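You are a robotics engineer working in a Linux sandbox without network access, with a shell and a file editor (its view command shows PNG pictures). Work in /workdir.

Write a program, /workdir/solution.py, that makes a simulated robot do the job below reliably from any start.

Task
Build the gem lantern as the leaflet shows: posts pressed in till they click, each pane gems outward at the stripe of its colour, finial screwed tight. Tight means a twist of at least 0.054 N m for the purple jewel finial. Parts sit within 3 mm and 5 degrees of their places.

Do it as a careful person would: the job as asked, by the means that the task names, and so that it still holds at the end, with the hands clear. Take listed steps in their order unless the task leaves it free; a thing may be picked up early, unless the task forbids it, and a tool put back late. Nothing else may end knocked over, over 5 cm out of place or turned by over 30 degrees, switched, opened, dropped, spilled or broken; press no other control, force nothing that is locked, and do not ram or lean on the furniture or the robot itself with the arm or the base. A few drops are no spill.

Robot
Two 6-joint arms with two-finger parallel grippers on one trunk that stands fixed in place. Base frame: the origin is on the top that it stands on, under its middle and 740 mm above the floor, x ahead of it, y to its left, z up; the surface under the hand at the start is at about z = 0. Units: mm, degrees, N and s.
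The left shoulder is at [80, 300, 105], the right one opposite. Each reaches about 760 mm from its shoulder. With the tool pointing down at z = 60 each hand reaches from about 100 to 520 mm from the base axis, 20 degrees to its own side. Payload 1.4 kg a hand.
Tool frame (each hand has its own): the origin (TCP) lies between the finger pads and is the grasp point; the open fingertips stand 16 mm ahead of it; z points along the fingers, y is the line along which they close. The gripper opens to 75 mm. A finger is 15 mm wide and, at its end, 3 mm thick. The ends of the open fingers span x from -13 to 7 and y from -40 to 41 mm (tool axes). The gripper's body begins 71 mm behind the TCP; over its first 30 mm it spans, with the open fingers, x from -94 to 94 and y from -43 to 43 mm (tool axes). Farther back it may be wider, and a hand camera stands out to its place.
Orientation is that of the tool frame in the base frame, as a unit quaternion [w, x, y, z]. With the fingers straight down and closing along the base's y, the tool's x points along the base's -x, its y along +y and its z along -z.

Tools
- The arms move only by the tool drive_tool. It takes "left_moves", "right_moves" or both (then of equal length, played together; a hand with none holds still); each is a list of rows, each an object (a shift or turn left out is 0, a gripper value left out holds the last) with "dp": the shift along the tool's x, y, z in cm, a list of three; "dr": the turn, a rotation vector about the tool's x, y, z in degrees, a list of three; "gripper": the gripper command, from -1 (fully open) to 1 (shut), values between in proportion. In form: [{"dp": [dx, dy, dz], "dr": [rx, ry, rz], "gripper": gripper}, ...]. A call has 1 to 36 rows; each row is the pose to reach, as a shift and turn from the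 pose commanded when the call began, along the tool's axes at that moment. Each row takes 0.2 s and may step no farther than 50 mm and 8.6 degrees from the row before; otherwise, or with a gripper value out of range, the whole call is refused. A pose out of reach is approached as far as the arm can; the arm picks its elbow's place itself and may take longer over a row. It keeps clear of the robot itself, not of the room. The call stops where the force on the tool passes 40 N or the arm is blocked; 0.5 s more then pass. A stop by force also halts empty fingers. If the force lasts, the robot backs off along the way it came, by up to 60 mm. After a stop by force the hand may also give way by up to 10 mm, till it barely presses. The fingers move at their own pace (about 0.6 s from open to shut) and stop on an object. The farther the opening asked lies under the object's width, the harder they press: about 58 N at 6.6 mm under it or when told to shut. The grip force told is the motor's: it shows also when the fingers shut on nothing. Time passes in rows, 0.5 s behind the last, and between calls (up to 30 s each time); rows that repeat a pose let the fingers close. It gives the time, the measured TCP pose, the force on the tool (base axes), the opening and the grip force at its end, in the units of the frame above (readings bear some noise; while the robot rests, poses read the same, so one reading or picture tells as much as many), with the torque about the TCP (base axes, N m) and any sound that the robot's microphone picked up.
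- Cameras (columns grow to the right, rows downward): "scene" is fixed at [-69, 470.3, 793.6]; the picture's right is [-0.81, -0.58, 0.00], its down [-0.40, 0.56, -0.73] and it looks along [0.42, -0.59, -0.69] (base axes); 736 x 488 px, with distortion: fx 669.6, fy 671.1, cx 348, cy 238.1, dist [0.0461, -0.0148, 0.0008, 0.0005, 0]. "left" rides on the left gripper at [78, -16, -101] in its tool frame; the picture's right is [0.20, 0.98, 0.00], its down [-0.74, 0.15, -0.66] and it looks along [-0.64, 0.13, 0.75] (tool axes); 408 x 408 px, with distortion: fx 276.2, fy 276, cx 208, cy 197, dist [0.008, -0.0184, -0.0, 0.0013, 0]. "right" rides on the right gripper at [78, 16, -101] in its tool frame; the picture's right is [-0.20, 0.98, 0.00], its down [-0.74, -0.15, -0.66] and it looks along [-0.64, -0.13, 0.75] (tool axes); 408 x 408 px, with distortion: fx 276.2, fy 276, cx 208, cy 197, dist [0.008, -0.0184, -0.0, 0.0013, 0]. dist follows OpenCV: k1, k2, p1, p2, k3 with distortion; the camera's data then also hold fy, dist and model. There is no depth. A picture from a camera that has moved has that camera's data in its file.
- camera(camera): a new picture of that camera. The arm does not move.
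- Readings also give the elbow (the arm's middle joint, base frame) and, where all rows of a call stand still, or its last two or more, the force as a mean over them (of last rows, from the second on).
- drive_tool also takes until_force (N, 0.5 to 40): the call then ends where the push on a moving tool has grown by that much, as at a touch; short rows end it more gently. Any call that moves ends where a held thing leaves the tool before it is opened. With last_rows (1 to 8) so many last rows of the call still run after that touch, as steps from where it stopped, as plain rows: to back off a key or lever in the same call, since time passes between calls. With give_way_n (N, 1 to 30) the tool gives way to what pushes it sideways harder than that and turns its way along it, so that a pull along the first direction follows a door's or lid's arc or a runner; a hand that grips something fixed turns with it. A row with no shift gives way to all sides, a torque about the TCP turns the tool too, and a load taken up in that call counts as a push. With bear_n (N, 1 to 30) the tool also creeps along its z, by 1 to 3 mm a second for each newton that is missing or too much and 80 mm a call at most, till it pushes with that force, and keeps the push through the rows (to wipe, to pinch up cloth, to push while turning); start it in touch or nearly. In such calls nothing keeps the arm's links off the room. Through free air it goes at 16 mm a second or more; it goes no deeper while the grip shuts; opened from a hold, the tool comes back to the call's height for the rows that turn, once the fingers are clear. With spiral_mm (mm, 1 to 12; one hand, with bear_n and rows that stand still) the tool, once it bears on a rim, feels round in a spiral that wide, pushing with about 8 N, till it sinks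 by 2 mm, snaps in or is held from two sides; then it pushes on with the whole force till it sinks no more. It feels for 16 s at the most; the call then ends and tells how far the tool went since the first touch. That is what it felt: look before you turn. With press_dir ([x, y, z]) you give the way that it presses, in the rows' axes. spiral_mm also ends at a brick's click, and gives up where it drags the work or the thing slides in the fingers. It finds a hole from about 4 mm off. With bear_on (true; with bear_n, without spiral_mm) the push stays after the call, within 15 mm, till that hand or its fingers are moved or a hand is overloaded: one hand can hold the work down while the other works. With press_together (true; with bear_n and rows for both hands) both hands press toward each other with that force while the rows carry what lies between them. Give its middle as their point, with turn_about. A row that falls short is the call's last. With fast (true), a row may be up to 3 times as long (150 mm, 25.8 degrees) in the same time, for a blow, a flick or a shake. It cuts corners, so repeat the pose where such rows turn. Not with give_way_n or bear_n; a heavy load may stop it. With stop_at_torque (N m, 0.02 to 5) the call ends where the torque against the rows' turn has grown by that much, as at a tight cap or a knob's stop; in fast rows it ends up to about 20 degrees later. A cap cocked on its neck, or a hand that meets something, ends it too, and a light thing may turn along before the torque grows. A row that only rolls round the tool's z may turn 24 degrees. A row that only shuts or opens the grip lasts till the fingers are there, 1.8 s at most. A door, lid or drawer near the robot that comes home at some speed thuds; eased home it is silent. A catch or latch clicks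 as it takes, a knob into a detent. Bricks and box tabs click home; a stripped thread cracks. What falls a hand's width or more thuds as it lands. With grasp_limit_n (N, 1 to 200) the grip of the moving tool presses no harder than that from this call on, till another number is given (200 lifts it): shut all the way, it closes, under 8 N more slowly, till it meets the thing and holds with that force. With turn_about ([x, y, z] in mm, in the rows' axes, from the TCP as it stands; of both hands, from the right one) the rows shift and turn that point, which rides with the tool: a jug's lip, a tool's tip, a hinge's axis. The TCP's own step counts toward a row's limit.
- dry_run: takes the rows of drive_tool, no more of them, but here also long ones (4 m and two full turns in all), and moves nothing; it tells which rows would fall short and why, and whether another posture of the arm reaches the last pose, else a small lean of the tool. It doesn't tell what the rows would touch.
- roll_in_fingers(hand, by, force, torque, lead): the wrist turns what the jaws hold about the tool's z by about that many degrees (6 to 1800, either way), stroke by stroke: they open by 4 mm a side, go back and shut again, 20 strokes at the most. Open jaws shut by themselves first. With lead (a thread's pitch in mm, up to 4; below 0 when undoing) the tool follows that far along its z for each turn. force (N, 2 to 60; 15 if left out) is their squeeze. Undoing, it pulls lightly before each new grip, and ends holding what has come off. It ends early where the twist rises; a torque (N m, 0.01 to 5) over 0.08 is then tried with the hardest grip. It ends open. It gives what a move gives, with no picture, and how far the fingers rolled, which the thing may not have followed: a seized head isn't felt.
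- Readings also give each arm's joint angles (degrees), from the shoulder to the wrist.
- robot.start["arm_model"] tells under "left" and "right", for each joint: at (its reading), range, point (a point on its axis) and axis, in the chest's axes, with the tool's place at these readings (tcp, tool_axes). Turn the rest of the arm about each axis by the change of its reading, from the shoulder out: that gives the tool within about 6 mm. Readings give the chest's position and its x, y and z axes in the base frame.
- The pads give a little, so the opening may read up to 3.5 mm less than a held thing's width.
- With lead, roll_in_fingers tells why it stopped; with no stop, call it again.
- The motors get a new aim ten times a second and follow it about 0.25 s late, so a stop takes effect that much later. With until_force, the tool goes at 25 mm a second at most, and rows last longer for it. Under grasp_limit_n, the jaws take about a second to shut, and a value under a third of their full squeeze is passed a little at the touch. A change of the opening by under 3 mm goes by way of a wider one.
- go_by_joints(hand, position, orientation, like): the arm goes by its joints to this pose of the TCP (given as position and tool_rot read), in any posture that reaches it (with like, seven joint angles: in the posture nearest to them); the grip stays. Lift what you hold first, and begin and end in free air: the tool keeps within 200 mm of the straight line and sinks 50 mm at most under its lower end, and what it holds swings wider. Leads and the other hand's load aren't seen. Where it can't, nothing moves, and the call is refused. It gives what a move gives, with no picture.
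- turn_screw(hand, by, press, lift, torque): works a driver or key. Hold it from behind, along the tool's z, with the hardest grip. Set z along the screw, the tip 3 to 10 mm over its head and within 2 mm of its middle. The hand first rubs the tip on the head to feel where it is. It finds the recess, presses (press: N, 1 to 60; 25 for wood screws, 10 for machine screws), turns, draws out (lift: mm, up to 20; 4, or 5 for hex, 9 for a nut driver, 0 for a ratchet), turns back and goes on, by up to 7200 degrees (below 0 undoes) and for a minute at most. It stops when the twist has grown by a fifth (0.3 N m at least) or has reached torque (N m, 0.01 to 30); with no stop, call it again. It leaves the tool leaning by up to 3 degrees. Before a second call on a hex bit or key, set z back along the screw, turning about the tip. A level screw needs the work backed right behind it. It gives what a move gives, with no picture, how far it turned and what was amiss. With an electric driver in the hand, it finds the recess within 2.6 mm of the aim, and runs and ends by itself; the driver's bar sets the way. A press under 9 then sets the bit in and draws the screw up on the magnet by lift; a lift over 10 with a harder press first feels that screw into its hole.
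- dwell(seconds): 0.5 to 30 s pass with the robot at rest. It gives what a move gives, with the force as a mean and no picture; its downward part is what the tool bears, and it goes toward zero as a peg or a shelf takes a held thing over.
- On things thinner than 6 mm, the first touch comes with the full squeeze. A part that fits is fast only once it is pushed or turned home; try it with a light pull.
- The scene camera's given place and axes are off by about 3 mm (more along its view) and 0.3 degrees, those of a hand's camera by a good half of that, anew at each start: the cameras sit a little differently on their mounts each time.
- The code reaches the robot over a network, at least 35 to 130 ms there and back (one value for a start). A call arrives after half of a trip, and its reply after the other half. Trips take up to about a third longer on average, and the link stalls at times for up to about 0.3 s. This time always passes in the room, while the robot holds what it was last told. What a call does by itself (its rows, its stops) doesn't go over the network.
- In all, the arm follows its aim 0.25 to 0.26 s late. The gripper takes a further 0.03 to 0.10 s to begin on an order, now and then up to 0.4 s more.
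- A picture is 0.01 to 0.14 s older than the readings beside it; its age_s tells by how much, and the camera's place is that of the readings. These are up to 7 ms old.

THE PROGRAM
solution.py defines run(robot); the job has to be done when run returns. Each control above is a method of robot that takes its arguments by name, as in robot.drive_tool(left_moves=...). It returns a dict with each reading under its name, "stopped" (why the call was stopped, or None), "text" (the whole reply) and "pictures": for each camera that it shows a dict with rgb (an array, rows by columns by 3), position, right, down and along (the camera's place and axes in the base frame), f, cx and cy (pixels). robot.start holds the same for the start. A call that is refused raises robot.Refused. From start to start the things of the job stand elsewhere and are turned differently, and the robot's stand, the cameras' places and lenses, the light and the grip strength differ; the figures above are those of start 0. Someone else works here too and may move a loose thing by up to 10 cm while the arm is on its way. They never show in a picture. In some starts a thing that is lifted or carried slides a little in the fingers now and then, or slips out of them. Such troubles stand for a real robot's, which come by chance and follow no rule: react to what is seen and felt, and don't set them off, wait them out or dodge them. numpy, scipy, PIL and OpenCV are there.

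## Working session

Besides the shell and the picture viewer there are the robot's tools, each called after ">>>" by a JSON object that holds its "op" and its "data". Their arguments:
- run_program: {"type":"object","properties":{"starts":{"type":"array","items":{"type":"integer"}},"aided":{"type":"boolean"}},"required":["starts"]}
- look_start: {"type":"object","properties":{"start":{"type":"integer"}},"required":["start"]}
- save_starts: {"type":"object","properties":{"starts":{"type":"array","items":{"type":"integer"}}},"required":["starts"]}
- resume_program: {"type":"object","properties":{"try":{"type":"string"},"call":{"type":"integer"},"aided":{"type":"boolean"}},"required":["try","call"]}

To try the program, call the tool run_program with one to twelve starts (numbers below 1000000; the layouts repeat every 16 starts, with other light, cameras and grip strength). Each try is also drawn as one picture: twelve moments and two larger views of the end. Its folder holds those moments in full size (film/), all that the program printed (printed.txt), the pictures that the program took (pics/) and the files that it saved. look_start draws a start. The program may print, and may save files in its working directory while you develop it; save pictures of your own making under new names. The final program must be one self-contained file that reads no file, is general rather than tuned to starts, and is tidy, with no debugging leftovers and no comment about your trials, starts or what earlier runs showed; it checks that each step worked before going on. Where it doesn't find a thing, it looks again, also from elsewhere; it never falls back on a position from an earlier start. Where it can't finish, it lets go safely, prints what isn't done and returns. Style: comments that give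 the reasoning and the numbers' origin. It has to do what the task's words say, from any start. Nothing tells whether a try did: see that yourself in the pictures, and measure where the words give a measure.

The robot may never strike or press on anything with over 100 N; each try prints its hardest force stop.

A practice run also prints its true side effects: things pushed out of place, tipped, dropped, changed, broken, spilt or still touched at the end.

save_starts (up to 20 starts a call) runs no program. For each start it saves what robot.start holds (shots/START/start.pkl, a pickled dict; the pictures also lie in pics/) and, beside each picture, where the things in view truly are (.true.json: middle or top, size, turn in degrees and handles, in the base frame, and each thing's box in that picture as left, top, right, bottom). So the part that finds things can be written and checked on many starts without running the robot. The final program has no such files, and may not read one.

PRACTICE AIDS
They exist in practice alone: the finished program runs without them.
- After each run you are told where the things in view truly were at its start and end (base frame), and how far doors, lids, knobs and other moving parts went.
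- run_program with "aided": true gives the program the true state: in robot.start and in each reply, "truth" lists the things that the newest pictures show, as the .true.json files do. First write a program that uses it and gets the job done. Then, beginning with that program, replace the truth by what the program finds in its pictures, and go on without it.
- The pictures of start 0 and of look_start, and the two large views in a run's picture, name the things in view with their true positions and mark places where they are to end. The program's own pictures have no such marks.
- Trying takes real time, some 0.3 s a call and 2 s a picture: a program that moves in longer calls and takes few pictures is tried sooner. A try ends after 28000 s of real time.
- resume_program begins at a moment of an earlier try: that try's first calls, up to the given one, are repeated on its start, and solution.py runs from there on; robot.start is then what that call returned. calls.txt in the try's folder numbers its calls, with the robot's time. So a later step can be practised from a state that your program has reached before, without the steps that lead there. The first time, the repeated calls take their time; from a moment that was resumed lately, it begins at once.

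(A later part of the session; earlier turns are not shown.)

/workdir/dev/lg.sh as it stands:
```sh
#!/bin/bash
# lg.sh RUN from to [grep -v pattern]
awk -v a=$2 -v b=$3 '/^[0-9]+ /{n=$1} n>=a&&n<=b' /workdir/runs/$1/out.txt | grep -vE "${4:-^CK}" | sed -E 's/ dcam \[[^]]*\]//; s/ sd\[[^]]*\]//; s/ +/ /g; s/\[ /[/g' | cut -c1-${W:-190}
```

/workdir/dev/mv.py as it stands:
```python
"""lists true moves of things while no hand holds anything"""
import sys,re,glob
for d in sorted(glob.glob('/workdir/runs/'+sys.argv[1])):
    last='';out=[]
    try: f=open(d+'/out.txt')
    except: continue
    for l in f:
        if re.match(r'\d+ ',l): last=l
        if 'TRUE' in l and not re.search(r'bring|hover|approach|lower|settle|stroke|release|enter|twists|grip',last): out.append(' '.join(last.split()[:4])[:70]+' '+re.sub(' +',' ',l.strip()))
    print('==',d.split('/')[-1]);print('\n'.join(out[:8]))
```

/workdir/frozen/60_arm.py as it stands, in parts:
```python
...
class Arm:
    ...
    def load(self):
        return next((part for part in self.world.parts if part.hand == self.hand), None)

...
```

View /workdir/tmp/a.png

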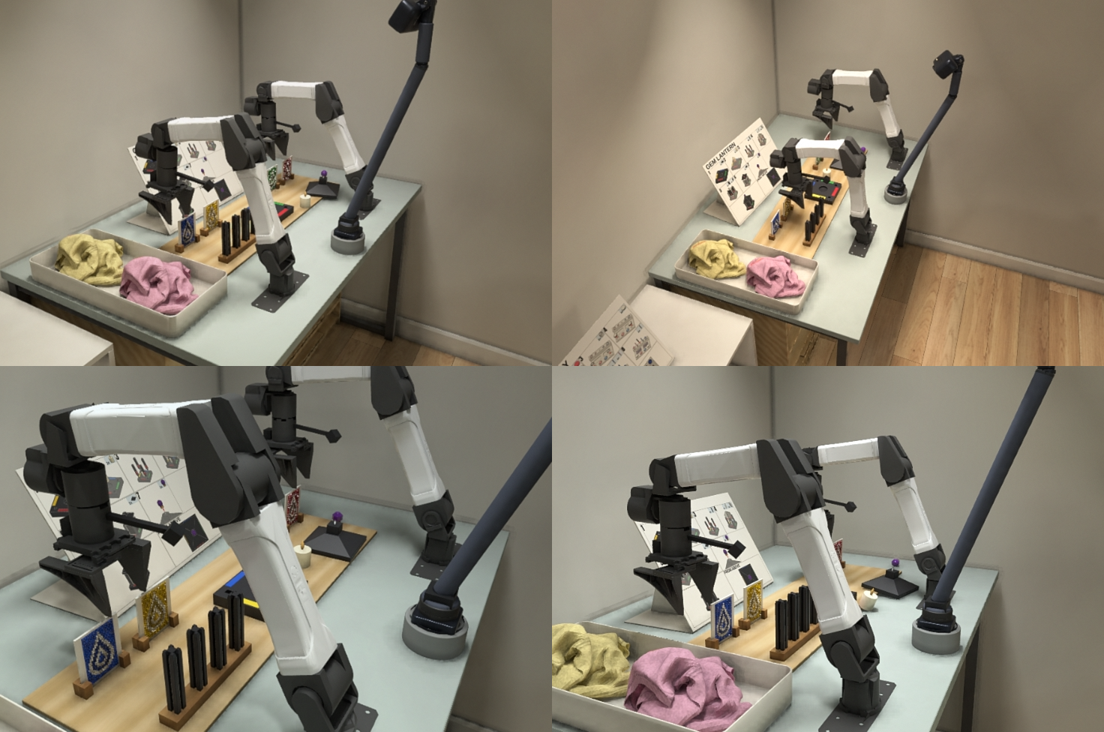

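>>> {"op": "run_program", "data": {"starts": [126,237,244,245,291,203,234], "aided": true}}

```text
start 126: the program ran to its end; ended at 1257 s after 572 calls; force stops 0; side effects: none; picture: runs/035_start126/film.png
truly, at the start (base frame, mm): battery candle middle [89.0, -108.0, 29.0], turned 103.0 degrees; blue gem pane middle [403.0, 205.0, 58.0], turned -90.0 degrees; yellow gem pane middle [403.0, 85.0, 58.0], turned -90.0 degrees; green gem pane middle [403.0, -295.0, 58.0], turned -90.0 degrees; red gem pane middle [403.0, -415.0, 58.0], turned -90.0 degrees; black lantern roof middle [196.0, -378.0, 38.0], turned 91.0 degrees; grooved corner post middle [260.0, 210.0, 70.0], turned -90.0 degrees; grooved corner post middle [260.0, 160.0, 70.0], turned -90.0 degrees; grooved corner post middle [260.0, 110.0, 70.0], turned -90.0 degrees; grooved corner post middle [260.0, 60.0, 70.0], turned -90.0 degrees; purple jewel finial middle [369.0, -458.0, 25.0], turned 124.0 degrees; white washing basket middle [415.0, 440.0, 30.0], turned -90.0 degrees; pink t-shirt middle [314.0, 435.0, 36.0], its own corners (two of the hem, then the upper outer ends) [[307.0, 499.0, 5.0], [294.0, 467.0, 6.0], [333.0, 357.0, 5.0], [282.0, 513.0, 6.0]], the middle of its top edge [346.0, 494.0, 37.0], 20% lying open; yellow t-shirt middle [558.0, 435.0, 36.0], its own corners (two of the hem, then the upper outer ends) [[551.0, 499.0, 5.0], [538.0, 467.0, 6.0], [577.0, 357.0, 5.0], [526.0, 513.0, 6.0]], the middle of its top edge [590.0, 494.0, 37.0], 20% lying open; black lantern plinth middle [310.0, -105.0, 21.0], turned -90.0 degrees; lantern project board middle [345.0, -105.0, 16.0], turned -90.0 degrees
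truly, at the end (base frame, mm): battery candle middle [310.0, -105.0, 54.0], turned -125.0 degrees; blue gem pane middle [356.0, -106.0, 82.0], turned 89.0 degrees; yellow gem pane middle [310.0, -59.0, 82.0], turned 180.0 degrees; green gem pane middle [309.0, -151.0, 82.0], turned -1.0 degrees; red gem pane middle [264.0, -104.0, 82.0], turned -91.0 degrees; black lantern roof middle [310.0, -105.0, 156.0], turned -1.0 degrees; grooved corner post middle [265.0, -60.0, 77.0], turned 179.0 degrees; grooved corner post middle [355.0, -61.0, 77.0], turned -91.0 degrees; grooved corner post middle [264.0, -150.0, 77.0], turned 180.0 degrees; grooved corner post middle [354.0, -151.0, 77.0], turned -180.0 degrees; purple jewel finial middle [310.0, -105.0, 195.0], turned 170.0 degrees; pink t-shirt middle [314.0, 435.0, 36.0], its own corners (two of the hem, then the upper outer ends) [[307.0, 499.0, 5.0], [294.0, 467.0, 6.0], [333.0, 357.0, 5.0], [282.0, 513.0, 6.0]], the middle of its top edge [346.0, 494.0, 37.0], 20% lying open; white washing basket middle [415.0, 440.0, 30.0], turned -90.0 degrees; black lantern plinth middle [309.0, -105.0, 21.0], turned -91.0 degrees; yellow t-shirt middle [558.0, 435.0, 36.0], its own corners (two of the hem, then the upper outer ends) [[551.0, 499.0, 5.0], [538.0, 467.0, 6.0], [577.0, 357.0, 5.0], [526.0, 513.0, 6.0]], the middle of its top edge [590.0, 494.0, 37.0], 20% lying open
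104 The candle is nowhere to be seen
571 The finial bears a twist of 0.17 N m
572 Done: the lantern is built
calls 572 real 1454 cpu 132

start 237: the program ran to its end; ended at 1316 s after 631 calls; force stops 0; side effects: none; picture: runs/035_start237/film.png
truly, at the start (base frame, mm): battery candle middle [234.0, -187.0, 38.0], turned 142.0 degrees; blue gem pane middle [403.0, 255.0, 58.0], turned -90.0 degrees; yellow gem pane middle [403.0, 135.0, 58.0], turned -90.0 degrees; green gem pane middle [403.0, -245.0, 58.0], turned -90.0 degrees; red gem pane middle [403.0, -365.0, 58.0], turned -90.0 degrees; black lantern roof middle [239.0, -346.0, 40.0], turned 17.0 degrees; grooved corner post middle [260.0, 260.0, 70.0], turned -90.0 degrees; grooved corner post middle [260.0, 210.0, 70.0], turned -90.0 degrees; grooved corner post middle [260.0, 160.0, 70.0], turned -90.0 degrees; grooved corner post middle [260.0, 110.0, 70.0], turned -90.0 degrees; purple jewel finial middle [303.0, -501.0, 16.0], turned 171.0 degrees; white washing basket middle [415.0, 490.0, 30.0], turned -90.0 degrees; pink t-shirt middle [314.0, 485.0, 36.0], its own corners (two of the hem, then the upper outer ends) [[307.0, 549.0, 5.0], [294.0, 517.0, 6.0], [333.0, 407.0, 5.0], [282.0, 563.0, 6.0]], the middle of its top edge [346.0, 544.0, 37.0], 20% lying open; yellow t-shirt middle [558.0, 485.0, 36.0], its own corners (two of the hem, then the upper outer ends) [[551.0, 549.0, 5.0], [538.0, 517.0, 6.0], [577.0, 407.0, 5.0], [526.0, 563.0, 6.0]], the middle of its top edge [590.0, 544.0, 37.0], 20% lying open; black lantern plinth middle [310.0, -55.0, 21.0], turned -90.0 degrees; lantern project board middle [345.0, -55.0, 16.0], turned -90.0 degrees
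truly, at the end (base frame, mm): blue gem pane middle [356.0, -57.0, 82.0], turned 90.0 degrees; yellow gem pane middle [310.0, -11.0, 82.0], turned 179.0 degrees; green gem pane middle [310.0, -103.0, 82.0], turned 0.0 degrees; red gem pane middle [264.0, -56.0, 82.0], turned -91.0 degrees; black lantern roof middle [302.0, -60.0, 164.0], turned 132.0 degrees; grooved corner post middle [265.0, -11.0, 77.0], turned 180.0 degrees; grooved corner post middle [355.0, -12.0, 77.0], turned -92.0 degrees; grooved corner post middle [265.0, -101.0, 77.0], turned 179.0 degrees; grooved corner post middle [355.0, -102.0, 77.0], turned -1.0 degrees; purple jewel finial middle [302.0, -60.0, 203.0], turned 174.0 degrees; pink t-shirt middle [314.0, 485.0, 36.0], its own corners (two of the hem, then the upper outer ends) [[307.0, 549.0, 5.0], [294.0, 517.0, 6.0], [333.0, 407.0, 5.0], [282.0, 563.0, 6.0]], the middle of its top edge [346.0, 544.0, 37.0], 20% lying open; white washing basket middle [415.0, 490.0, 30.0], turned -90.0 degrees; black lantern plinth middle [310.0, -57.0, 21.0], turned -90.0 degrees
513 Lost the finial; looking for it
522 Lost the finial; looking for it
531 Lost the finial; looking for it
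540 Lost the finial; looking for it
549 Lost the finial; looking for it
558 Lost the finial; looking for it
567 Lost the finial; looking for it
576 Lost the finial; looking for it
585 Lost the finial; looking for it
594 Lost the finial; looking for it
603 Lost the finial; looking for it
612 Lost the finial; looking for it
621 Lost the finial; looking for it
630 Lost the finial; looking for it
630 Gave up: the finial doesn't stay in its place
631 Not done: finial
calls 631 real 1448 cpu 86

start 244: the program ran to its end; ended at 976 s after 496 calls; force stops 0; side effects: none; picture: runs/035_start244/film.png
truly, at the start (base frame, mm): battery candle middle [334.0, -20.0, 38.0], turned -102.0 degrees; blue gem pane middle [403.0, 405.0, 58.0], turned -90.0 degrees; yellow gem pane middle [403.0, 285.0, 58.0], turned -90.0 degrees; green gem pane middle [403.0, -95.0, 58.0], turned -90.0 degrees; red gem pane middle [403.0, -215.0, 58.0], turned -90.0 degrees; black lantern roof middle [285.0, -150.0, 40.0], turned -90.0 degrees; grooved corner post middle [260.0, 410.0, 70.0], turned -90.0 degrees; grooved corner post middle [260.0, 360.0, 70.0], turned -90.0 degrees; grooved corner post middle [260.0, 310.0, 70.0], turned -90.0 degrees; grooved corner post middle [260.0, 260.0, 70.0], turned -90.0 degrees; purple jewel finial middle [230.0, -269.0, 25.0], turned 161.0 degrees; black lantern plinth middle [310.0, 95.0, 21.0], turned -90.0 degrees; lantern project board middle [345.0, 95.0, 16.0], turned -90.0 degrees; gem lantern leaflet middle [633.0, 200.0, 133.0], turned -97.0 degrees; pink t-shirt middle [314.0, 635.0, 36.0], its own corners (two of the hem, then the upper outer ends) [[307.0, 699.0, 5.0], [294.0, 667.0, 6.0], [333.0, 557.0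, 5.0], [282.0, 713.0, 6.0]], the middle of its top edge [346.0, 694.0, 37.0], 20% lying open; white washing basket middle [415.0, 640.0, 30.0], turned -90.0 degrees
truly, at the end (base frame, mm): yellow gem pane middle [311.0, 142.0, 82.0], turned -180.0 degrees; red gem pane middle [265.0, 96.0, 82.0], turned -90.0 degrees; black lantern roof middle [310.0, 95.0, 156.0], turned -1.0 degrees; grooved corner post middle [266.0, 140.0, 77.0], turned -90.0 degrees; grooved corner post middle [356.0, 140.0, 77.0], turned -90.0 degrees; grooved corner post middle [265.0, 51.0, 77.0], turned -180.0 degrees; purple jewel finial middle [310.0, 95.0, 195.0], turned -130.0 degrees; pink t-shirt middle [314.0, 635.0, 36.0], its own corners (two of the hem, then the upper outer ends) [[307.0, 699.0, 5.0], [294.0, 667.0, 6.0], [333.0, 557.0, 5.0], [282.0, 713.0, 6.0]], the middle of its top edge [346.0, 694.0, 37.0], 20% lying open; black lantern plinth middle [310.0, 95.0, 21.0], turned -90.0 degrees; lantern project board middle [345.0, 95.0, 16.0], turned -90.0 degrees; white washing basket middle [415.0, 640.0, 30.0], turned -90.0 degrees
495 The finial bears a twist of 0.21 N m
496 Done: the lantern is built
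calls 496 real 1221 cpu 55

start 245: the program ran to its end; ended at 928 s after 435 calls; force stops 0; side effects: none; picture: runs/035_start245/film.png
truly, at the start (base frame, mm): battery candle middle [300.0, -109.0, 38.0], turned 178.0 degrees; blue gem pane middle [403.0, 355.0, 58.0], turned -90.0 degrees; yellow gem pane middle [403.0, 235.0, 58.0], turned -90.0 degrees; green gem pane middle [403.0, -145.0, 58.0], turned -90.0 degrees; red gem pane middle [403.0, -265.0, 58.0], turned -90.0 degrees; black lantern roof middle [277.0, -227.0, 40.0], turned 93.0 degrees; grooved corner post middle [260.0, 360.0, 70.0], turned -90.0 degrees; grooved corner post middle [260.0, 310.0, 70.0], turned -90.0 degrees; grooved corner post middle [260.0, 260.0, 70.0], turned -90.0 degrees; grooved corner post middle [260.0, 210.0, 70.0], turned -90.0 degrees; purple jewel finial middle [314.0, -338.0, 25.0], turned -116.0 degrees; lantern project board middle [345.0, 45.0, 16.0], turned -90.0 degrees; black lantern plinth middle [310.0, 45.0, 21.0], turned -90.0 degrees; white washing basket middle [415.0, 590.0, 30.0], turned -90.0 degrees; gem lantern leaflet middle [614.0, 45.0, 133.0], turned -86.0 degrees; yellow t-shirt middle [558.0, 585.0, 36.0], its own corners (two of the hem, then the upper outer ends) [[551.0, 649.0, 5.0], [538.0, 617.0, 6.0], [577.0, 507.0, 5.0], [526.0, 663.0, 6.0]], the middle of its top edge [590.0, 644.0, 37.0], 20% lying open
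truly, at the end (base frame, mm): yellow gem pane middle [311.0, 91.0, 82.0], turned -180.0 degrees; red gem pane middle [264.0, 46.0, 82.0], turned -91.0 degrees; black lantern roof middle [310.0, 45.0, 156.0], turned -1.0 degrees; grooved corner post middle [265.0, 90.0, 77.0], turned -180.0 degrees; grooved corner post middle [355.0, 90.0, 77.0], turned -90.0 degrees; grooved corner post middle [265.0, 0.0, 77.0], turned 180.0 degrees; purple jewel finial middle [310.0, 45.0, 195.0], turned 35.0 degrees; white washing basket middle [415.0, 590.0, 30.0], turned -90.0 degrees
434 The finial bears a twist of 0.15 N m
435 Done: the lantern is built
calls 435 real 1158 cpu 53

start 291: the program ran to its end; ended at 655 s after 296 calls; force stops 0; side effects: none; picture: runs/035_start291/film.png
truly, at the start (base frame, mm): battery candle middle [198.0, -141.0, 33.0], turned -179.0 degrees; blue gem pane middle [403.0, 205.0, 58.0], turned -90.0 degrees; yellow gem pane middle [403.0, 85.0, 58.0], turned -90.0 degrees; green gem pane middle [403.0, -295.0, 58.0], turned -90.0 degrees; red gem pane middle [403.0, -415.0, 58.0], turned -90.0 degrees; black lantern roof middle [194.0, -317.0, 38.0], turned -13.0 degrees; grooved corner post middle [260.0, 210.0, 70.0], turned -90.0 degrees; grooved corner post middle [260.0, 160.0, 70.0], turned -90.0 degrees; grooved corner post middle [260.0, 110.0, 70.0], turned -90.0 degrees; grooved corner post middle [260.0, 60.0, 70.0], turned -90.0 degrees; purple jewel finial middle [259.0, -582.0, 13.0], turned 2.0 degrees; white washing basket middle [415.0, 440.0, 30.0], turned -90.0 degrees; pink t-shirt middle [314.0, 435.0, 36.0], its own corners (two of the hem, then the upper outer ends) [[307.0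, 499.0, 5.0], [294.0, 467.0, 6.0], [333.0, 357.0, 5.0], [282.0, 513.0, 6.0]], the middle of its top edge [346.0, 494.0, 37.0], 20% lying open; yellow t-shirt middle [558.0, 435.0, 36.0], its own corners (two of the hem, then the upper outer ends) [[551.0, 499.0, 5.0], [538.0, 467.0, 6.0], [577.0, 357.0, 5.0], [526.0, 513.0, 6.0]], the middle of its top edge [590.0, 494.0, 37.0], 20% lying open; black lantern plinth middle [310.0, -105.0, 21.0], turned -90.0 degrees; lantern project board middle [345.0, -105.0, 16.0], turned -90.0 degrees
truly, at the end (base frame, mm): battery candle middle [311.0, -107.0, 54.0], turned -44.0 degrees; blue gem pane middle [357.0, -107.0, 82.0], turned 91.0 degrees; yellow gem pane middle [340.0, 105.0, 11.0], turned -67.0 degrees; green gem pane middle [403.0, -295.0, 58.0], turned -90.0 degrees; red gem pane middle [403.0, -415.0, 58.0], turned -90.0 degrees; black lantern roof middle [194.0, -317.0, 38.0], turned -13.0 degrees; grooved corner post middle [265.0, -63.0, 77.0], turned -179.0 degrees; grooved corner post middle [355.0, -61.0, 77.0], turned -89.0 degrees; grooved corner post middle [267.0, -153.0, 77.0], turned 0.0 degrees; grooved corner post middle [356.0, -151.0, 77.0], turned 1.0 degrees; purple jewel finial middle [259.0, -582.0, 13.0], turned 2.0 degrees; pink t-shirt middle [314.0, 435.0, 36.0], its own corners (two of the hem, then the upper outer ends) [[307.0, 499.0, 5.0], [294.0, 467.0, 6.0], [333.0, 357.0, 5.0], [282.0, 513.0, 6.0]], the middle of its top edge [346.0, 494.0, 37.0], 20% lying open; white washing basket middle [415.0, 440.0, 30.0], turned -90.0 degrees; black lantern plinth middle [311.0, -107.0, 21.0], turned -89.0 degrees
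282 Lost the yellow pane; looking for it
292 Neither hand can take the yellow pane to its place
293 Neither hand can take the yellow pane to its place
294 Neither hand can take the yellow pane to its place
295 Neither hand can take the yellow pane to its place
295 Gave up: neither hand can take the yellow pane to its place
296 Not done: yellow pane, red pane, green pane, roof, finial
calls 296 real 825 cpu 86

start 203: the program ran to its end; ended at 1045 s after 492 calls; force stops 0; side effects: none; picture: runs/035_start203/film.png
truly, at the start (base frame, mm): battery candle middle [169.0, -528.0, 19.0], turned 93.0 degrees; blue gem pane middle [403.0, 105.0, 58.0], turned -90.0 degrees; yellow gem pane middle [403.0, -15.0, 58.0], turned -90.0 degrees; green gem pane middle [403.0, -395.0, 58.0], turned -90.0 degrees; red gem pane middle [403.0, -515.0, 58.0], turned -90.0 degrees; black lantern roof middle [499.0, -504.0, 38.0], turned 162.0 degrees; grooved corner post middle [260.0, 110.0, 70.0], turned -90.0 degrees; grooved corner post middle [260.0, 60.0, 70.0], turned -90.0 degrees; grooved corner post middle [260.0, 10.0, 70.0], turned -90.0 degrees; grooved corner post middle [260.0, -40.0, 70.0], turned -90.0 degrees; purple jewel finial middle [293.0, -595.0, 25.0], turned -132.0 degrees; white washing basket middle [415.0, 340.0, 30.0], turned -90.0 degrees; pink t-shirt middle [314.0, 335.0, 36.0], its own corners (two of the hem, then the upper outer ends) [[307.0, 399.0, 5.0], [294.0, 367.0, 6.0], [333.0, 257.0, 5.0], [282.0, 413.0, 6.0]], the middle of its top edge [346.0, 394.0, 37.0], 20% lying open; black lantern plinth middle [310.0, -205.0, 21.0], turned -90.0 degrees; lantern project board middle [345.0, -205.0, 16.0],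 turned -90.0 degrees; yellow t-shirt middle [558.0, 335.0, 36.0], its own corners (two of the hem, then the upper outer ends) [[551.0, 399.0, 5.0], [538.0, 367.0, 6.0], [577.0, 257.0, 5.0], [526.0, 413.0, 6.0]], the middle of its top edge [590.0, 394.0, 37.0], 20% lying open
truly, at the end (base frame, mm): blue gem pane middle [356.0, -205.0, 82.0], turned 90.0 degrees; black lantern roof middle [310.0, -205.0, 156.0], turned 179.0 degrees; grooved corner post middle [265.0, -160.0, 77.0], turned 0.0 degrees; grooved corner post middle [265.0, -250.0, 77.0], turned -180.0 degrees; grooved corner post middle [355.0, -250.0, 77.0], turned -179.0 degrees; purple jewel finial middle [310.0, -205.0, 195.0], turned -66.0 degrees; pink t-shirt middle [314.0, 335.0, 36.0], its own corners (two of the hem, then the upper outer ends) [[307.0, 399.0, 5.0], [294.0, 367.0, 6.0], [333.0, 257.0, 5.0], [282.0, 413.0, 6.0]], the middle of its top edge [346.0, 394.0, 37.0], 20% lying open; black lantern plinth middle [310.0, -205.0, 21.0], turned -90.0 degrees; white washing basket middle [415.0, 340.0, 30.0], turned -90.0 degrees; lantern project board middle [345.0, -205.0, 16.0], turned -90.0 degrees; yellow t-shirt middle [558.0, 335.0, 36.0], its own corners (two of the hem, then the upper outer ends) [[551.0, 399.0, 5.0], [538.0, 367.0, 6.0], [577.0, 257.0, 5.0], [526.0, 413.0, 6.0]], the middle of its top edge [590.0, 394.0, 37.0], 20% lying open
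491 The finial bears a twist of 0.13 N m
492 Done: the lantern is built
calls 492 real 1234 cpu 64

start 234: the program ran to its end; ended at 1117 s after 608 calls; force stops 0; side effects: none; picture: runs/035_start234/film.png
truly, at the start (base frame, mm): battery candle middle [438.0, -303.0, 38.0], turned 157.0 degrees; blue gem pane middle [403.0, 105.0, 58.0], turned -90.0 degrees; yellow gem pane middle [403.0, -15.0, 58.0], turned -90.0 degrees; green gem pane middle [403.0, -395.0, 58.0], turned -90.0 degrees; red gem pane middle [403.0, -515.0, 58.0], turned -90.0 degrees; black lantern roof middle [198.0, -379.0, 38.0], turned -163.0 degrees; grooved corner post middle [260.0, 110.0, 70.0], turned -90.0 degrees; grooved corner post middle [260.0, 60.0, 70.0], turned -90.0 degrees; grooved corner post middle [260.0, 10.0, 70.0], turned -90.0 degrees; grooved corner post middle [260.0, -40.0, 70.0], turned -90.0 degrees; purple jewel finial middle [292.0, -683.0, 13.0], turned -7.0 degrees; white washing basket middle [415.0, 340.0, 30.0], turned -90.0 degrees; pink t-shirt middle [314.0, 335.0, 36.0], its own corners (two of the hem, then the upper outer ends) [[307.0, 399.0, 5.0], [294.0, 367.0, 6.0], [333.0, 257.0, 5.0], [282.0, 413.0, 6.0]], the middle of its top edge [346.0, 394.0, 37.0], 20% lying open; black lantern plinth middle [310.0, -205.0, 21.0], turned -90.0 degrees; lantern project board middle [345.0, -205.0, 16.0], turned -90.0 degrees; yellow t-shirt middle [558.0, 335.0, 36.0], its own corners (two of the hem, then the upper outer ends) [[551.0, 399.0, 5.0], [538.0, 367.0, 6.0], [577.0, 257.0, 5.0], [526.0, 413.0, 6.0]], the middle of its top edge [590.0, 394.0, 37.0], 20% lying open
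truly, at the end (base frame, mm): blue gem pane middle [356.0, -205.0, 82.0], turned 90.0 degrees; green gem pane middle [310.0, -251.0, 82.0], turned 0.0 degrees; red gem pane middle [265.0, -204.0, 82.0], turned -90.0 degrees; black lantern roof middle [310.0, -205.0, 156.0], turned 179.0 degrees; grooved corner post middle [265.0, -160.0, 77.0], turned -180.0 degrees; grooved corner post middle [355.0, -250.0, 77.0], turned -180.0 degrees; purple jewel finial middle [310.0, -205.0, 195.0], turned -21.0 degrees; pink t-shirt middle [314.0, 335.0, 36.0], its own corners (two of the hem, then the upper outer ends) [[307.0, 399.0, 5.0], [294.0, 367.0, 6.0], [333.0, 257.0, 5.0], [282.0, 413.0, 6.0]], the middle of its top edge [346.0, 394.0, 37.0], 20% lying open; white washing basket middle [415.0, 340.0, 30.0], turned -90.0 degrees; black lantern plinth middle [310.0, -205.0, 21.0], turned -90.0 degrees; lantern project board middle [345.0, -205.0, 16.0], turned -90.0 degrees; yellow t-shirt middle [558.0, 335.0, 36.0], its own corners (two of the hem, then the upper outer ends) [[551.0, 399.0, 5.0], [538.0, 367.0, 6.0], [577.0, 257.0, 5.0], [526.0, 413.0, 6.0]], the middle of its top edge [590.0, 394.0, 37.0], 20% lying open
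302 Lost the blue pane; looking for it
607 The finial bears a twist of 0.14 N m
608 Done: the lantern is built
calls 608 real 1397 cpu 68
```

```bash
cd /workdir/dev; python ck.py '030*'; python mv.py '030*' | grep -v '^$' | grep -B1 -v '^=='
```

```text
(no output)
```

```bash
cd /workdir/dev; python mv.py '035*' | grep -v '^$' | grep -B1 -v '^==' | cut -c1-150; grep -n "TRUE black lantern roof" ../runs/035_start237/out.txt | tail -8; W=150 ./lg.sh 035_start237 478 514 '^CK|board 0|board 1|plinth'
```

```text
== 035_start203
46 R check_loose_parts>find>examine>close_ups>look_at>follow 15 TRUE battery candle [-139. -243. 19.] -103.0 90
47 PIC right check_loose_parts>find>examine>close_ups>look_at>look TRUE battery candle [-139. -236. 19.] -103.0 90
1340:   TRUE black lantern roof [ -4.  -3. 164.] -144.0 0
1356:   TRUE black lantern roof [ -7.  -4. 165.] -160.0 1
1360:   TRUE black lantern roof [ -3.  -3. 164.] -160.0 0
1366:   TRUE black lantern roof [ -5.  -4. 165.] -162.0 1
1375:   TRUE black lantern roof [ -3.  -3. 164.] -162.0 0
1381:   TRUE black lantern roof [ -6.  -4. 164.] -166.0 0
1385:   TRUE black lantern roof [ -4.  -3. 164.] -166.0 0
1388:   TRUE black lantern roof [ -8.  -5. 164.] 132.0 0
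478 R stroke>take>grip 1 grasp_limit_n=20 t1002 [307.9 -49.5 218.8] F [0.6 0.4 1.6] tz 0.01 w 25.1 g17 
 TRUE black lantern roof [-3. -3. 164.] -141.0 0
 TRUE purple jewel finial [-3. -3. 206.] -70.0 0
479 R stroke 18 stop_at_torque=0.13 t1007 [301.9 -46.2 219.5] F [-1.6 -1.6 3.8] tz 0.06 w 25.1 g16 
480 R stroke>go_back 20 t1011 [309.4 -49.1 217.8] F [-1.8 -1. -1.3] tz -0.02 w 35.9 g0 
481 PIC right sight>look
 roof 0.13 [-1.7 -2.9 125.9] r[0. 0.2 179.5] 
 finial 0.77 [-1.9 -3. 190.1] r[-0.3 1.4 59.2] 
 finial 0.75 [-2.6 -4.2 190.9] r[-0.5 3.3 59.6] 
482 R stroke>take>grip 1 grasp_limit_n=20 t1013 [308.9 -48.1 217. ] F [-0.3 -0.4 -0.1] tz 0.00 w 25.4 g16 
483 R stroke 18 stop_at_torque=0.13 t1020 [300.7 -45.8 218.1] F [-0.9 -2.7 0.8] tz 0.00 w 25.4 g16 
 TRUE black lantern roof [-4. -3. 164.] -144.0 0
 TRUE purple jewel finial [-4. -3. 206.] 51.0 0
484 R stroke>go_back 20 t1024 [307.6 -48.9 217.3] F [-1.3 -0.2 -1. ] tz 0.02 w 35.8 g0 
485 R stroke>take>grip 1 grasp_limit_n=20 t1026 [307.3 -48.5 217.7] F [-0.3 -0.1 0.1] tz 0.01 w 25.2 g18 
486 R stroke 18 stop_at_torque=0.13 t1032 [301.8 -46.9 218.7] F [-0.3 -2. 0.6] tz 0.04 w 25.2 g18 
487 R stroke>go_back 20 t1037 [309.5 -50.2 218.6] F [-1.5 -0.9 -1.1] tz -0.01 w 36.0 g0 
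488 R stroke>take>grip 1 grasp_limit_n=20 t1039 [309.2 -50.1 218.1] F [-0. -0. 0.1] tz 0.01 w 25.0 g17 
489 R stroke 18 stop_at_torque=0.13 t1044 [302.2 -46.4 218.8] F [-0.2 -2.2 1. ] tz 0.04 w 25.0 g17 
490 R stroke>go_back 20 t1049 [308.8 -48.3 216.3] F [-0.1 -0. 0.1] tz -0.01 w 36.2 g0 
491 PIC right sight>look
 roof 0.13 [-1.8 -3.1 126. ] r[-0. 0.2 179.5] 
 finial 0.75 [-1.9 -3.3 189.3] r[0.1 1.2 58.9] 
 finial 0.74 [-2.4 -5.5 190.6] r[0.3 2.7 57.9] 
492 R stroke>take>grip 1 grasp_limit_n=20 t1051 [308.4 -48. 216.4] F [-0.5 -0.3 -0. ] tz 0.02 w 25.2 g16 
493 R stroke 18 stop_at_torque=0.13 t1055 [299.3 -47.5 218.6] F [0.8 1.7 3.3] tz 0.05 w 25.2 g16 
 TRUE black lantern roof [-7. -4. 165.] -160.0 1
 TRUE purple jewel finial [-7. -4. 205.] 52.0 1
494 R stroke>go_back 20 t1060 [309.1 -50.1 219.2] F [-2. -1.3 -2.1] tz 0.00 w 35.9 g0 
495 R stroke>take>grip 1 grasp_limit_n=20 t1062 [308.7 -50.2 218. ] F [-0.2 -0.1 0.5] tz -0.02 w 24.9 g17 
 TRUE black lantern roof [-3. -3. 164.] -160.0 0
 TRUE purple jewel finial [-3. -3. 205.] 51.0 0
496 R stroke 18 stop_at_torque=0.13 t1067 [301. -46.1 218.9] F [0.2 0.2 6.1] tz 0.06 w 25.1 g17 
497 R stroke>go_back 20 t1072 [308.7 -50. 217.1] F [-1.5 -0.9 -2.1] tz -0.02 w 35.7 g0 
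498 R stroke>take>grip 1 grasp_limit_n=20 t1073 [308.6 -49.3 216.9] F [-0.4 -0.2 -0.3] tz -0.01 w 24.9 g16 
499 R stroke 18 stop_at_torque=0.13 t1079 [299.8 -46.9 218.7] F [1.3 1.6 5.2] tz 0.01 w 24.9 g16 
 TRUE black lantern roof [-5. -4. 165.] -162.0 1
 TRUE purple jewel finial [-5. -4. 204.] 171.0 1
500 R stroke>go_back 20 t1084 [309.9 -49.4 218.4] F [-0.8 -0.7 -0.7] tz -0.02 w 36.1 g0 
501 PIC right sight>look
 roof 0.22 [-1.8 -3.3 126. ] r[-0. 0.2 179.5] 
 finial 0.80 [-2.7 -3.5 187.7] r[-1.2 0.6 59.1] 
 finial 0.81 [-4.5 -5.4 189.3] r[-1.6 2.5 59.4] 
502 R stroke>take>grip 1 grasp_limit_n=20 t1086 [308.6 -49.5 218.2] F [-0.2 -0.1 0.4] tz -0.01 w 25.2 g17 
 TRUE black lantern roof [-3. -3. 164.] -162.0 0
 TRUE purple jewel finial [-3. -3. 204.] 171.0 0
503 R stroke 18 stop_at_torque=0.13 t1091 [301.6 -46.6 219.2] F [-1.5 -1.5 1.5] tz 0.03 w 25.2 g17 
504 R stroke>go_back 20 t1095 [307.9 -50.5 217. ] F [-1.4 -0.5 -1.2] tz 0.00 w 36.2 g0 
505 R stroke>take>grip 1 grasp_limit_n=20 t1097 [307.4 -50.1 217.1] F [-0.1 -0.1 -0.1] tz -0.01 w 25.0 g18 
506 R stroke 18 stop_at_torque=0.13 t1104 [298.7 -46.5 218.4] F [-1.4 -1.7 -0.9] tz 0.05 w 25.0 g18 
 TRUE black lantern roof [-6. -4. 164.] -166.0 0
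 TRUE purple jewel finial [-6. -3. 204.] -68.0 0
507 R stroke>go_back 20 t1109 [308. -48.5 217.8] F [-0.1 0.4 0. ] tz -0.01 w 35.8 g0 
508 R stroke>take>grip 1 grasp_limit_n=20 t1111 [307.3 -49.3 217.6] F [-0.6 0. 0.5] tz -0.05 w 24.7 g17 
 TRUE black lantern roof [-4. -3. 164.] -166.0 0
 TRUE purple jewel finial [-4. -3. 203.] -68.0 0
509 R stroke 18 stop_at_torque=0.13 t1117 [298. -47.9 218.7] F [-0.3 -1.9 0.2] tz 0.06 w 25.2 g17 
 TRUE black lantern roof [-8. -5. 164.] 132.0 0
 TRUE purple jewel finial [-8. -5. 203.] 174.0 0
510 R stroke>go_back 20 t1122 [308.2 -51.4 218.8] F [-1.8 -0.9 -1.6] tz 0.04 w 36.1 g0 
511 PIC right sight>look
 roof 0.24 [-2.1 -3.4 126. ] r[-0. 0.2 179.5] 
 finial 0.27 [-2.1 -3.2 186.7] r[-0. 0.2 60.3] 
 finial 0.81 [-6.9 -4.7 187.2] r[-1.5 2.5 64.3] 
512 R grip 3 t1123 [308.1 -50.5 219. ] F [-1.4 -0.9 -1.4] tz -0.01 w 42.2 g0 
513 R line 8 t1126 [307.9 -52.4 254.4] F [0.8 0.7 0.6] tz 0.01 w 42.2 g0 
! Lost the finial; looking for it
 roof 0.29 [-2. -3.3 126. ] r[-0. 0.2 179.5] 
```

```bash
cd /workdir/dev; W=170 ./lg.sh 035_start291 268 283 '^CK|board 0|board 1|plinth'; echo; W=170 ./lg.sh 035_start234 296 303 '^CK|board 0|board 1|plinth'
```

```text
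PLAN yellow pane [('left', 0.7, 5), ('left', 2.4, 25)]
269 R park>travel>follow 24 t584 [225.1 -395.3 324.1] F [-0.3 -0.3 -0.5] tz 0.02 w 16.5 g0 
270 L pick>travel>follow 23 t589 [400.7 91.3 133.7] F [0.7 -0.2 0.4] tz 0.02 w 16.6 g0 
271 PIC left pick>sight>look
 yellow pane 0.74 [96. 189.7 9. ] r[-1.9 -0. -179.9] 
 yellow pane 0.84 [98.3 184.5 8.8] r[-3.2 2.5 179.8] 
272 L pick>line 3 t590 [401.6 91. 135.2] F [2.2 -1.7 1.5] tz 0.02 w 16.6 g0 
273 L pick>line 11 until_force=12 t594 [401.8 91.8 79.4] F [1.5 -1.3 0.8] tz 0.02 w 16.6 g0 
274 PIC left pick>sight>look
 yellow pane 0.79 [97.6 185.2 11. ] r[-3.1 2.6 179.7] 
 yellow pane 0.79 [96.6 185.9 12.1] r[-2.8 2.6 179.4] 
275 L pick>settle>line 3 t595 [402.7 93.5 81.8] F [0.1 -0.4 -0.8] tz -0.01 w 16.6 g0 
276 L pick>settle>line 3 t597 [401.4 92.3 83.1] F [-0.9 0.9 -0.4] tz 0.00 w 16.6 g0 
277 L pick>settle>line 3 t598 [402. 91.8 82.2] F [-1.9 1.1 -0.9] tz 0.00 w 16.6 g0 
278 L pick>grip 6 grasp_limit_n=200 t600 [400.6 91.6 82.3] F [-1.1 0.5 0.1] tz -0.07 w 3.6 g54 
279 L lift>bring 11 t603 [400.8 90.4 116.6] F [-1.8 1.4 -1.4] tz -0.01 w 3.6 g54 
 TRUE yellow gem pane [93. 189. 92.] -90.0 3
280 L seat_pane>hover>travel>follow 31 t606 [381.3 134. 134.2] F [-1.5 0.7 -1.2] tz 0.04 w 0.0 g37 STOP stopped in row 11 (left hand): the held thing left the tool; the c
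 TRUE yellow gem pane [30. 210. 11.] -67.0 90
281 L back_off>grip 3 t607 [381.3 134.2 134.3] F [-0.1 0.3 -0.2] tz 0.03 w 15.9 g0 
282 L back_off>line 3 t608 [381.6 134.2 138.6] F [-2.3 1.1 -1.3] tz 0.03 w 15.9 g0 
! Lost the yellow pane; looking for it
 roof 0.93 [-112.5 -211.9 7.1] r[-6. 0.2 76.8] 
 finial 0.93 [-49.6 -491.6 13. ] r[-5.7 57. 101. ] 

296 R seat_pane>thread_pane>lower>line 6 t534 [355.1 -195.8 182.8] F [-2.1 0.9 -0.8] tz 0.04 w 3.5 g58 
 TRUE blue gem pane [43. 0. 165.] 90.0 4
 strain at 84.0: 0.6 slack 0.1 [-1.9 0.7 84.9]
297 PIC right seat_pane>slide_pane>watch>look
 blue pane 0.88 [45.1 0. 117.8] r[-3.6 0.3 -0.1] own [-5.8 1.3 -4.2 0.1 32.4 -0.5]
 blue pane 0.89 [45.2 0.4 116.5] r[-3.7 -0.3 -0.2] own [-4.5 1.3 -4.1 0.2 31.8 -0.6]
 blue pane 0.83 [44.9 -0.5 119.8] r[-3.5 0.7 -0.2] own [-7.5 1.3 -5.1 0.1 32.7 -0.5]
 blue pane 0.90 [45.3 0.7 115.6] r[-3.7 0. -0.1] own [-3.8 1.3 -3.1 0.1 32.1 -0.6]
 blue pane 0.82 [45.4 -0.1 113.5] r[-3.6 1.1 -0.2] own [-2. 1.2 -1.7 0.1 33.1 -0.5]
 blue pane 0.85 [45.5 -0.6 110.5] r[-3.5 1.7 -0.2] own [0.7 1.2 -0.3 0. 33.7 -0.4]
 blue pane 0.89 [45.6 -1.6 106.7] r[-3.3 2.7 -0.2] own [4.4 1.1 1.4 -0. 34.7 -0.3]
298 R seat_pane>slide_pane>bring 18 until_force=10 t538 [359. -195.4 126.4] F [-1.4 0.9 -1.6] tz 0.02 w 3.5 g59 STOP stopped in row 12 (right hand): the force on the tool
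 TRUE blue gem pane [46. 0. 108.] 90.0 0
299 R seat_pane>slide_pane>bring 18 until_force=20 t540 [359. -196.1 126.7] F [-2.1 0.5 -0.8] tz -0.05 w 3.5 g59 STOP stopped in row 9 (right hand): the force on the tool
300 R put_back>set_down 20 until_force=8 t542 [359.2 -196.1 127.1] F [-1.9 0.5 -0.8] tz 0.00 w 3.5 g59 STOP stopped in row 5 (right hand): the force on the tool changed b
301 R back_off>grip 3 t543 [360.6 -197.1 126.2] F [-0. 0.1 -0.1] tz -0.01 w 16.1 g0 
 TRUE blue gem pane [47. 1. 82.] 90.0 0
302 R back_off>line 6 t545 [361.7 -197.2 149.5] F [0.1 -0.5 -1.2] tz 0.00 w 16.1 g0 
! Lost the blue pane; looking for it
 roof 0.89 [-108.3 -174.9 8.4] r[-4.6 0.7 16.4] 
 roof 0.89 [-108.2 -174.6 8.4] r[-4.7 0.8 16.5] 
 finial 0.86 [-20.6 -493.7 14.9] r[8.1 56.7 76.7] 
 finial 0.89 [-20.9 -493.7 15. ] r[8.5 56.6 75.9] 
```

```bash
cd /workdir/dev; grep -n "SEATED roof" ../runs/035_start237/out.txt | head -1; n=$(grep -n "PLAN finial" ../runs/035_start237/out.txt | head -1 | cut -d: -f1); sed -n "$n,\$p" ../runs/035_start237/out.txt | grep -vE '^CK|board 0|board 1|plinth|own \[' | sed -E 's/ dcam \[[^]]*\]//; s/ sd\[[^]]*\]//; s/ +/ /g; s/\[ /[/g' | cut -c1-140 | sed -n 14,85p
```

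```text
1059:SEATED roof True [-0.  -0.8  0.5] r[-0.1 -0.3  0.1]
 TRUE purple jewel finial [-7. -446. 44.] 171.0 0
399 R seat_finial>hover>travel>follow 24 t825 [305.7 -46.1 233.5] F [1.3 1.8 1.4] tz 0.01 w 25.1 g17 
 TRUE purple jewel finial [-2. 0. 215.] 172.0 2
400 PIC right seat_finial>hover>watch>look
 roof 0.94 [-0.8 -1.9 125.6] r[0. 0.1 179.6] 
401 PIC scene seat_finial>hover>look
 roof 0.84 [-0.9 -2. 125.6] r[0. 0.1 179.6] 
402 R seat_finial>hover>travel>follow 15 t830 [308.9 -48.7 237. ] F [0.4 0.7 0.9] tz -0.02 w 25.1 g17 
 TRUE purple jewel finial [-1. -2. 219.] -129.0 2
403 PIC right seat_finial>hover>watch>look
 roof 0.83 [-0.9 -2. 125.7] r[0.1 0.2 179.6] 
404 PIC scene seat_finial>hover>look
 roof 0.88 [-0.9 -2.1 125.7] r[0.1 0.2 179.6] 
405 R seat_finial>approach>line 5 t832 [309.6 -48.6 227.3] F [0.2 0.6 -0.4] tz -0.04 w 25.1 g17 
 TRUE purple jewel finial [-1. -2. 209.] -128.0 2
406 PIC right seat_finial>approach>watch>look
 roof 0.83 [-1. -2.1 125.7] r[0.1 0.2 179.6] 
407 R seat_finial>approach>align>settle>line 3 t834 [308.3 -48.4 224.3] F [1.8 1.6 1.5] tz -0.02 w 25.1 g17 
 TRUE purple jewel finial [-1. -2. 206.] -128.0 2
408 R seat_finial>approach>align>settle>line 3 t835 [309.1 -46.5 225. ] F [-1.5 -1.5 -2.4] tz -0.03 w 25.1 g17 
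409 R seat_finial>approach>align>settle>line 3 t836 [308.5 -47.5 223.6] F [1.4 1.2 0.7] tz -0.01 w 25.1 g17 
 TRUE purple jewel finial [-1. -2. 205.] -128.0 2
410 R seat_finial>lower>line 4 t837 [308.7 -48.2 222.3] F [0.2 0.2 0.4] tz -0.02 w 25.1 g18 
 strain at 7.0: 2.1 slack 0.2 [-0.7 -0.3 9. ]
411 R seat_finial>bring 20 t842 [304.2 -46.7 221. ] F [-0.7 -1.6 -2.7] tz 0.03 w 25.0 g17 
 TRUE black lantern roof [-2. -2. 158.] 179.0 1
412 R seat_finial>on_stud>bring 4 t844 [302.8 -43.5 222.6] F [-0.9 -2.1 -2.7] tz 0.00 w 25.0 g17 
 TRUE black lantern roof [-2. 0. 159.] 180.0 1
 TRUE purple jewel finial [-3. 1. 204.] 173.0 1
413 PIC right seat_finial>on_stud>watch>look
 roof 0.27 [-1. -2. 125.7] r[0.1 0.2 179.6] 
414 R seat_finial>on_stud>bring 5 t846 [305. -50.3 222.6] F [1.4 2.5 0.7] tz -0.04 w 25.0 g17 
 TRUE black lantern roof [-2. -4. 159.] 180.0 1
 TRUE purple jewel finial [-2. -4. 204.] 173.0 1
415 PIC right seat_finial>on_stud>watch>look
 roof 0.72 [-1.1 -2. 126. ] r[0. 0.2 179.5] 
416 R seat_finial>on_stud>bring 3 t847 [304.8 -48.9 222.8] F [-0.1 -0. -1.3] tz -0.01 w 25.0 g17 
 TRUE black lantern roof [0. -3. 159.] 180.0 1
 ON_STUD False
417 R seat_finial>bring 5 t849 [304.8 -48.7 231.6] F [-0.6 -0.6 -0.8] tz -0.01 w 25.0 g18 
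 TRUE black lantern roof [-1. -3. 168.] 180.0 1
 TRUE purple jewel finial [-2. -4. 213.] 173.0 1
418 R seat_finial>approach>line 15 t852 [308.2 -48.8 229.3] F [0.4 1. -0.3] tz -0.01 w 25.0 g17 
 TRUE black lantern roof [-1. 0. 166.] -128.0 2
 TRUE purple jewel finial [-2. -2. 211.] -128.0 2
419 PIC right seat_finial>approach>watch>look
 roof 0.12 [-1.1 -2. 126. ] r[0. 0.2 179.6] 
420 R seat_finial>approach>align>settle>line 3 t854 [309.4 -46.5 227.1] F [0.6 1.5 5.7] tz 0.00 w 25.0 g17 
 TRUE black lantern roof [0. 0. 164.] -129.0 0
 TRUE purple jewel finial [0. 0. 209.] -128.0 0
421 R seat_finial>approach>align>settle>line 3 t855 [308.8 -45.8 226.7] F [0.5 -0.2 7.8] tz 0.02 w 25.0 g17 
422 R seat_finial>approach>align>settle>line 3 t857 [309.7 -46.6 226.5] F [-1.5 -1. 6.8] tz -0.01 w 25.0 g17 
423 R seat_finial>approach>align>settle>line 3 t858 [309.3 -46.1 226. ] F [-2.2 -1.4 9.7] tz -0.02 w 25.0 g17 
424 R seat_finial>lower>line 5 t860 [309.6 -46.4 225.1] F [-1.4 -2.2 19.7] tz -0.06 w 25.0 g17 
 strain at 7.0: 10.7 slack 3.2 [1.9 -0.7 11.1]
425 R seat_finial>bring 20 t864 [306.5 -45.6 224.5] F [-1.8 -1.1 12.5] tz 0.04 w 25.0 g17 
426 R seat_finial>on_stud>bring 5 t866 [305.5 -43.8 224.5] F [-1.4 -2.7 12.2] tz 0.04 w 25.1 g18 
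427 PIC right seat_finial>on_stud>watch>look
 roof 0.11 [-1.1 -2. 126. ] r[0. 0.2 179.5] 
428 R seat_finial>on_stud>bring 5 t868 [307.4 -46.2 224.7] F [-3.5 1.1 14.9] tz -0.02 w 25.0 g18 
429 PIC right seat_finial>on_stud>watch>look
 roof 0.09 [-1.2 -2. 126. ] r[0. 0.2 179.5] 
430 R seat_finial>on_stud>bring 3 t870 [306.6 -45.3 224.9] F [-2.9 -0.9 13.7] tz 0.04 w 25.0 g18 
 ON_STUD False
431 R seat_finial>bring 5 t871 [307.4 -45.3 226.6] F [-1.1 -1.3 -1.3] tz 0.00 w 25.0 g18 
432 R seat_finial>approach>line 15 t875 [311.2 -47.7 225. ] F [1.4 1.1 6.3] tz -0.03 w 25.0 g18 
 TRUE purple jewel finial [2. -1. 209.] -130.0 0
433 PIC right seat_finial>approach>watch>look
 roof 0.10 [-1.1 -2. 126. ] r[0. 0.2 179.6] 
434 R seat_finial>approach>align>settle>line 3 t876 [310.8 -47.6 225. ] F [1.2 0.8 7.9] tz -0.03 w 25.1 g18 
435 R seat_finial>approach>align>settle>line 3 t878 [310.4 -47. 224.7] F [0.6 -0.6 9.5] tz 0.04 w 25.1 g18 
436 R seat_finial>approach>align>settle>line 3 t879 [310.7 -47.2 224.2] F [-1.2 -1.6 9.5] tz 0.01 w 25.1 g18 
```

```bash
cd /workdir/dev; cat > t50.py <<'E'
import glob,re,sys,pickle,numpy as np
for g in sys.argv[1:]:
  for d in sorted(glob.glob('/workdir/runs/'+g)):
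    try: L=open(d+'/out.txt').read().split('\n')
    except: continue
    who={int(l.split()[0]):l.split()[3 if ' PIC ' in l else 2] for l in L if re.match(r'\d+ (PIC|[LR]) ',l)}
    f=open(d+'/rec2.pkl','rb');z={}
    while True:
        try: k,v=pickle.load(f)
        except Exception: break
        if k!='log': continue
        n,name,kw,r=v;w=who.get(n,'')
        T={t['name']:t for t in r.get('truth') or [] if isinstance(t,dict) and 'centre' in t}
        if 'black lantern roof' not in T: continue
        ph='wob' if w=='seat_finial>bring' else 'stud' if 'on_stud' in w else 'stroke' if w=='stroke' else 'twist' if 'twists' in w else None
        if ph: z.setdefault(ph,[]).append(int(T['black lantern roof']['centre'][2]-156))
        if ph=='wob': h='left' if 'left_moves' in kw else 'right';z.setdefault('F',[]).append(round(r.get(h+'_mean force',r[h+'_contact_force'])[2]))
    if z: print(d[-12:].split('/')[-1],' '.join('%s %d'%(k,max(v) if k!='F' else v[0]) for k,v in z.items()),''.join(l.split()[-1][0] for l in L if 'ON_STUD' in l),end=' | ')
E
python t50.py '02[3-9]*' '035*'; grep -n "TRAY_DEPTH\|STUD\|THREAD" ../src/20_shapes.py
```

```text
024_start48 wob 0 F 5 stud 1 stroke 1 twist 0 T | 024_start49 wob 0 F -1 stud 1 stroke 0 twist 0 T | 024_start50 wob 0 F 4 stud 0 stroke 1 twist 0 T | 024_start51 wob 0 F 1 stud 1 stroke 1 twist 1 T | 024_start52 wob 0 F 5 stud 1 stroke 1 twist 0 T | 024_start53 wob 0 F -1 stud 1 stroke 0 twist 0 T | 024_start54 wob 0 F -1 stud 3 stroke 3 twist 0 T | 024_start58 wob 0 F 2 stud 1 stroke 1 twist 0 T | 024_start59 wob 0 F 1 stud 1 stroke 1 twist 1 T | 024_start61 wob 0 F 1 stud 1 stroke 0 twist 0 T | 025_start69 wob 0 F 1 stud 0 stroke 1 twist 0 T | 025_start76 wob 0 F -1 stud 1 stroke 1 twist 1 T | 026_start84 wob 1 F -2 stud 1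 stroke 1 twist 0 T | 027_start100 wob 0 F -1 stud 1 stroke 1 twist 0 T | 027_start102 wob 0 F 2 stud 1 stroke 0 twist 0 T | 027_start103 wob 0 F 3 stud 1 stroke 1 twist 1 T | 027_start104 wob 0 F -3 stud 2 stroke 1 twist 0 T | 027_start105 wob 0 F 2 stud 1 stroke 1 twist 0 T | 027_start106 wob 0 F 3 stud 1 stroke 1 twist 0 T | 027_start108 wob 0 F 1 stud 1 stroke 0 twist 0 T | 027_start109 wob 0 F -1 stud 1 stroke 0 twist 0 T | 027_start110 wob 0 F 0 stud 2 stroke 1 twist 0 T | 027_start111 wob 0 F 2 stud 1 stroke 0 twist 0 T | 028_start104 wob 0 F 3 stud 1 stroke 1 twist 0 T | 028_start107 wob 0 F 2 stud 1 stroke 2 twist 0 T | 028_start48 wob 0 F -1 stud 1 stroke 1 twist 0 T | 028_start61 wob 0 F 1 stud 1 stroke 1 twist 0 T | 028_start69 wob 0 F 2 stud 1 stroke 1 twist 0 T | 028_start99 wob 0 F 3 stud 1 stroke 0 twist 0 T | 029_start112 wob 0 F 1 stud 1 stroke 0 twist 0 T | 029_start113 wob 0 F 0 stud 1 stroke 1 twist 0 T | 029_start114 wob 0 F 1 stud 1 stroke 1 twist 0 T | 029_start115 wob 0 F 1 stud 1 stroke 1 twist 0 T | 029_start116 wob 0 F 2 stud 1 stroke 1 twist 0 T | 029_start117 wob 0 F 1 stud 1 stroke 1 twist 0 T | 029_start118 wob 0 F -1 stud 1 stroke 1 twist 0 T | 029_start122 wob 0 F 1 stud 1 stroke 1 twist 0 T | 029_start123 wob 0 F 2 stud 1 stroke 0 twist 0 T | 029_start124 wob 0 F 0 stud 1 stroke 0 twist 0 T | 029_start127 wob 0 F 1 stud 1 stroke 0 twist 0 T | 035_start126 wob 0 F 4 stud 1 stroke 1 twist 0 T | 035_start203 wob 0 F -1 stud 2 stroke 3 twist 0 T | 035_start234 wob 0 F 0 stud 1 stroke 0 twist 0 T | 035_start237 wob 12 F -3 stud 8 stroke 9 FFT | 035_start244 wob 0 F -2 stud 4 stroke 1 twist 0 T | 035_start245 wob 0 F 0 stud 2 stroke 0 twist 0 T | 130:TRAY_DEPTH, KNOB_TOP, STUD, THREAD, THREAD_PITCH = 8.0, 54.0, 8.0, 6.0, 1.0
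133:              lathe(8, [(3, KNOB_TOP), (3, KNOB_TOP + STUD - 1), (2, KNOB_TOP + STUD)], "steel")])
```

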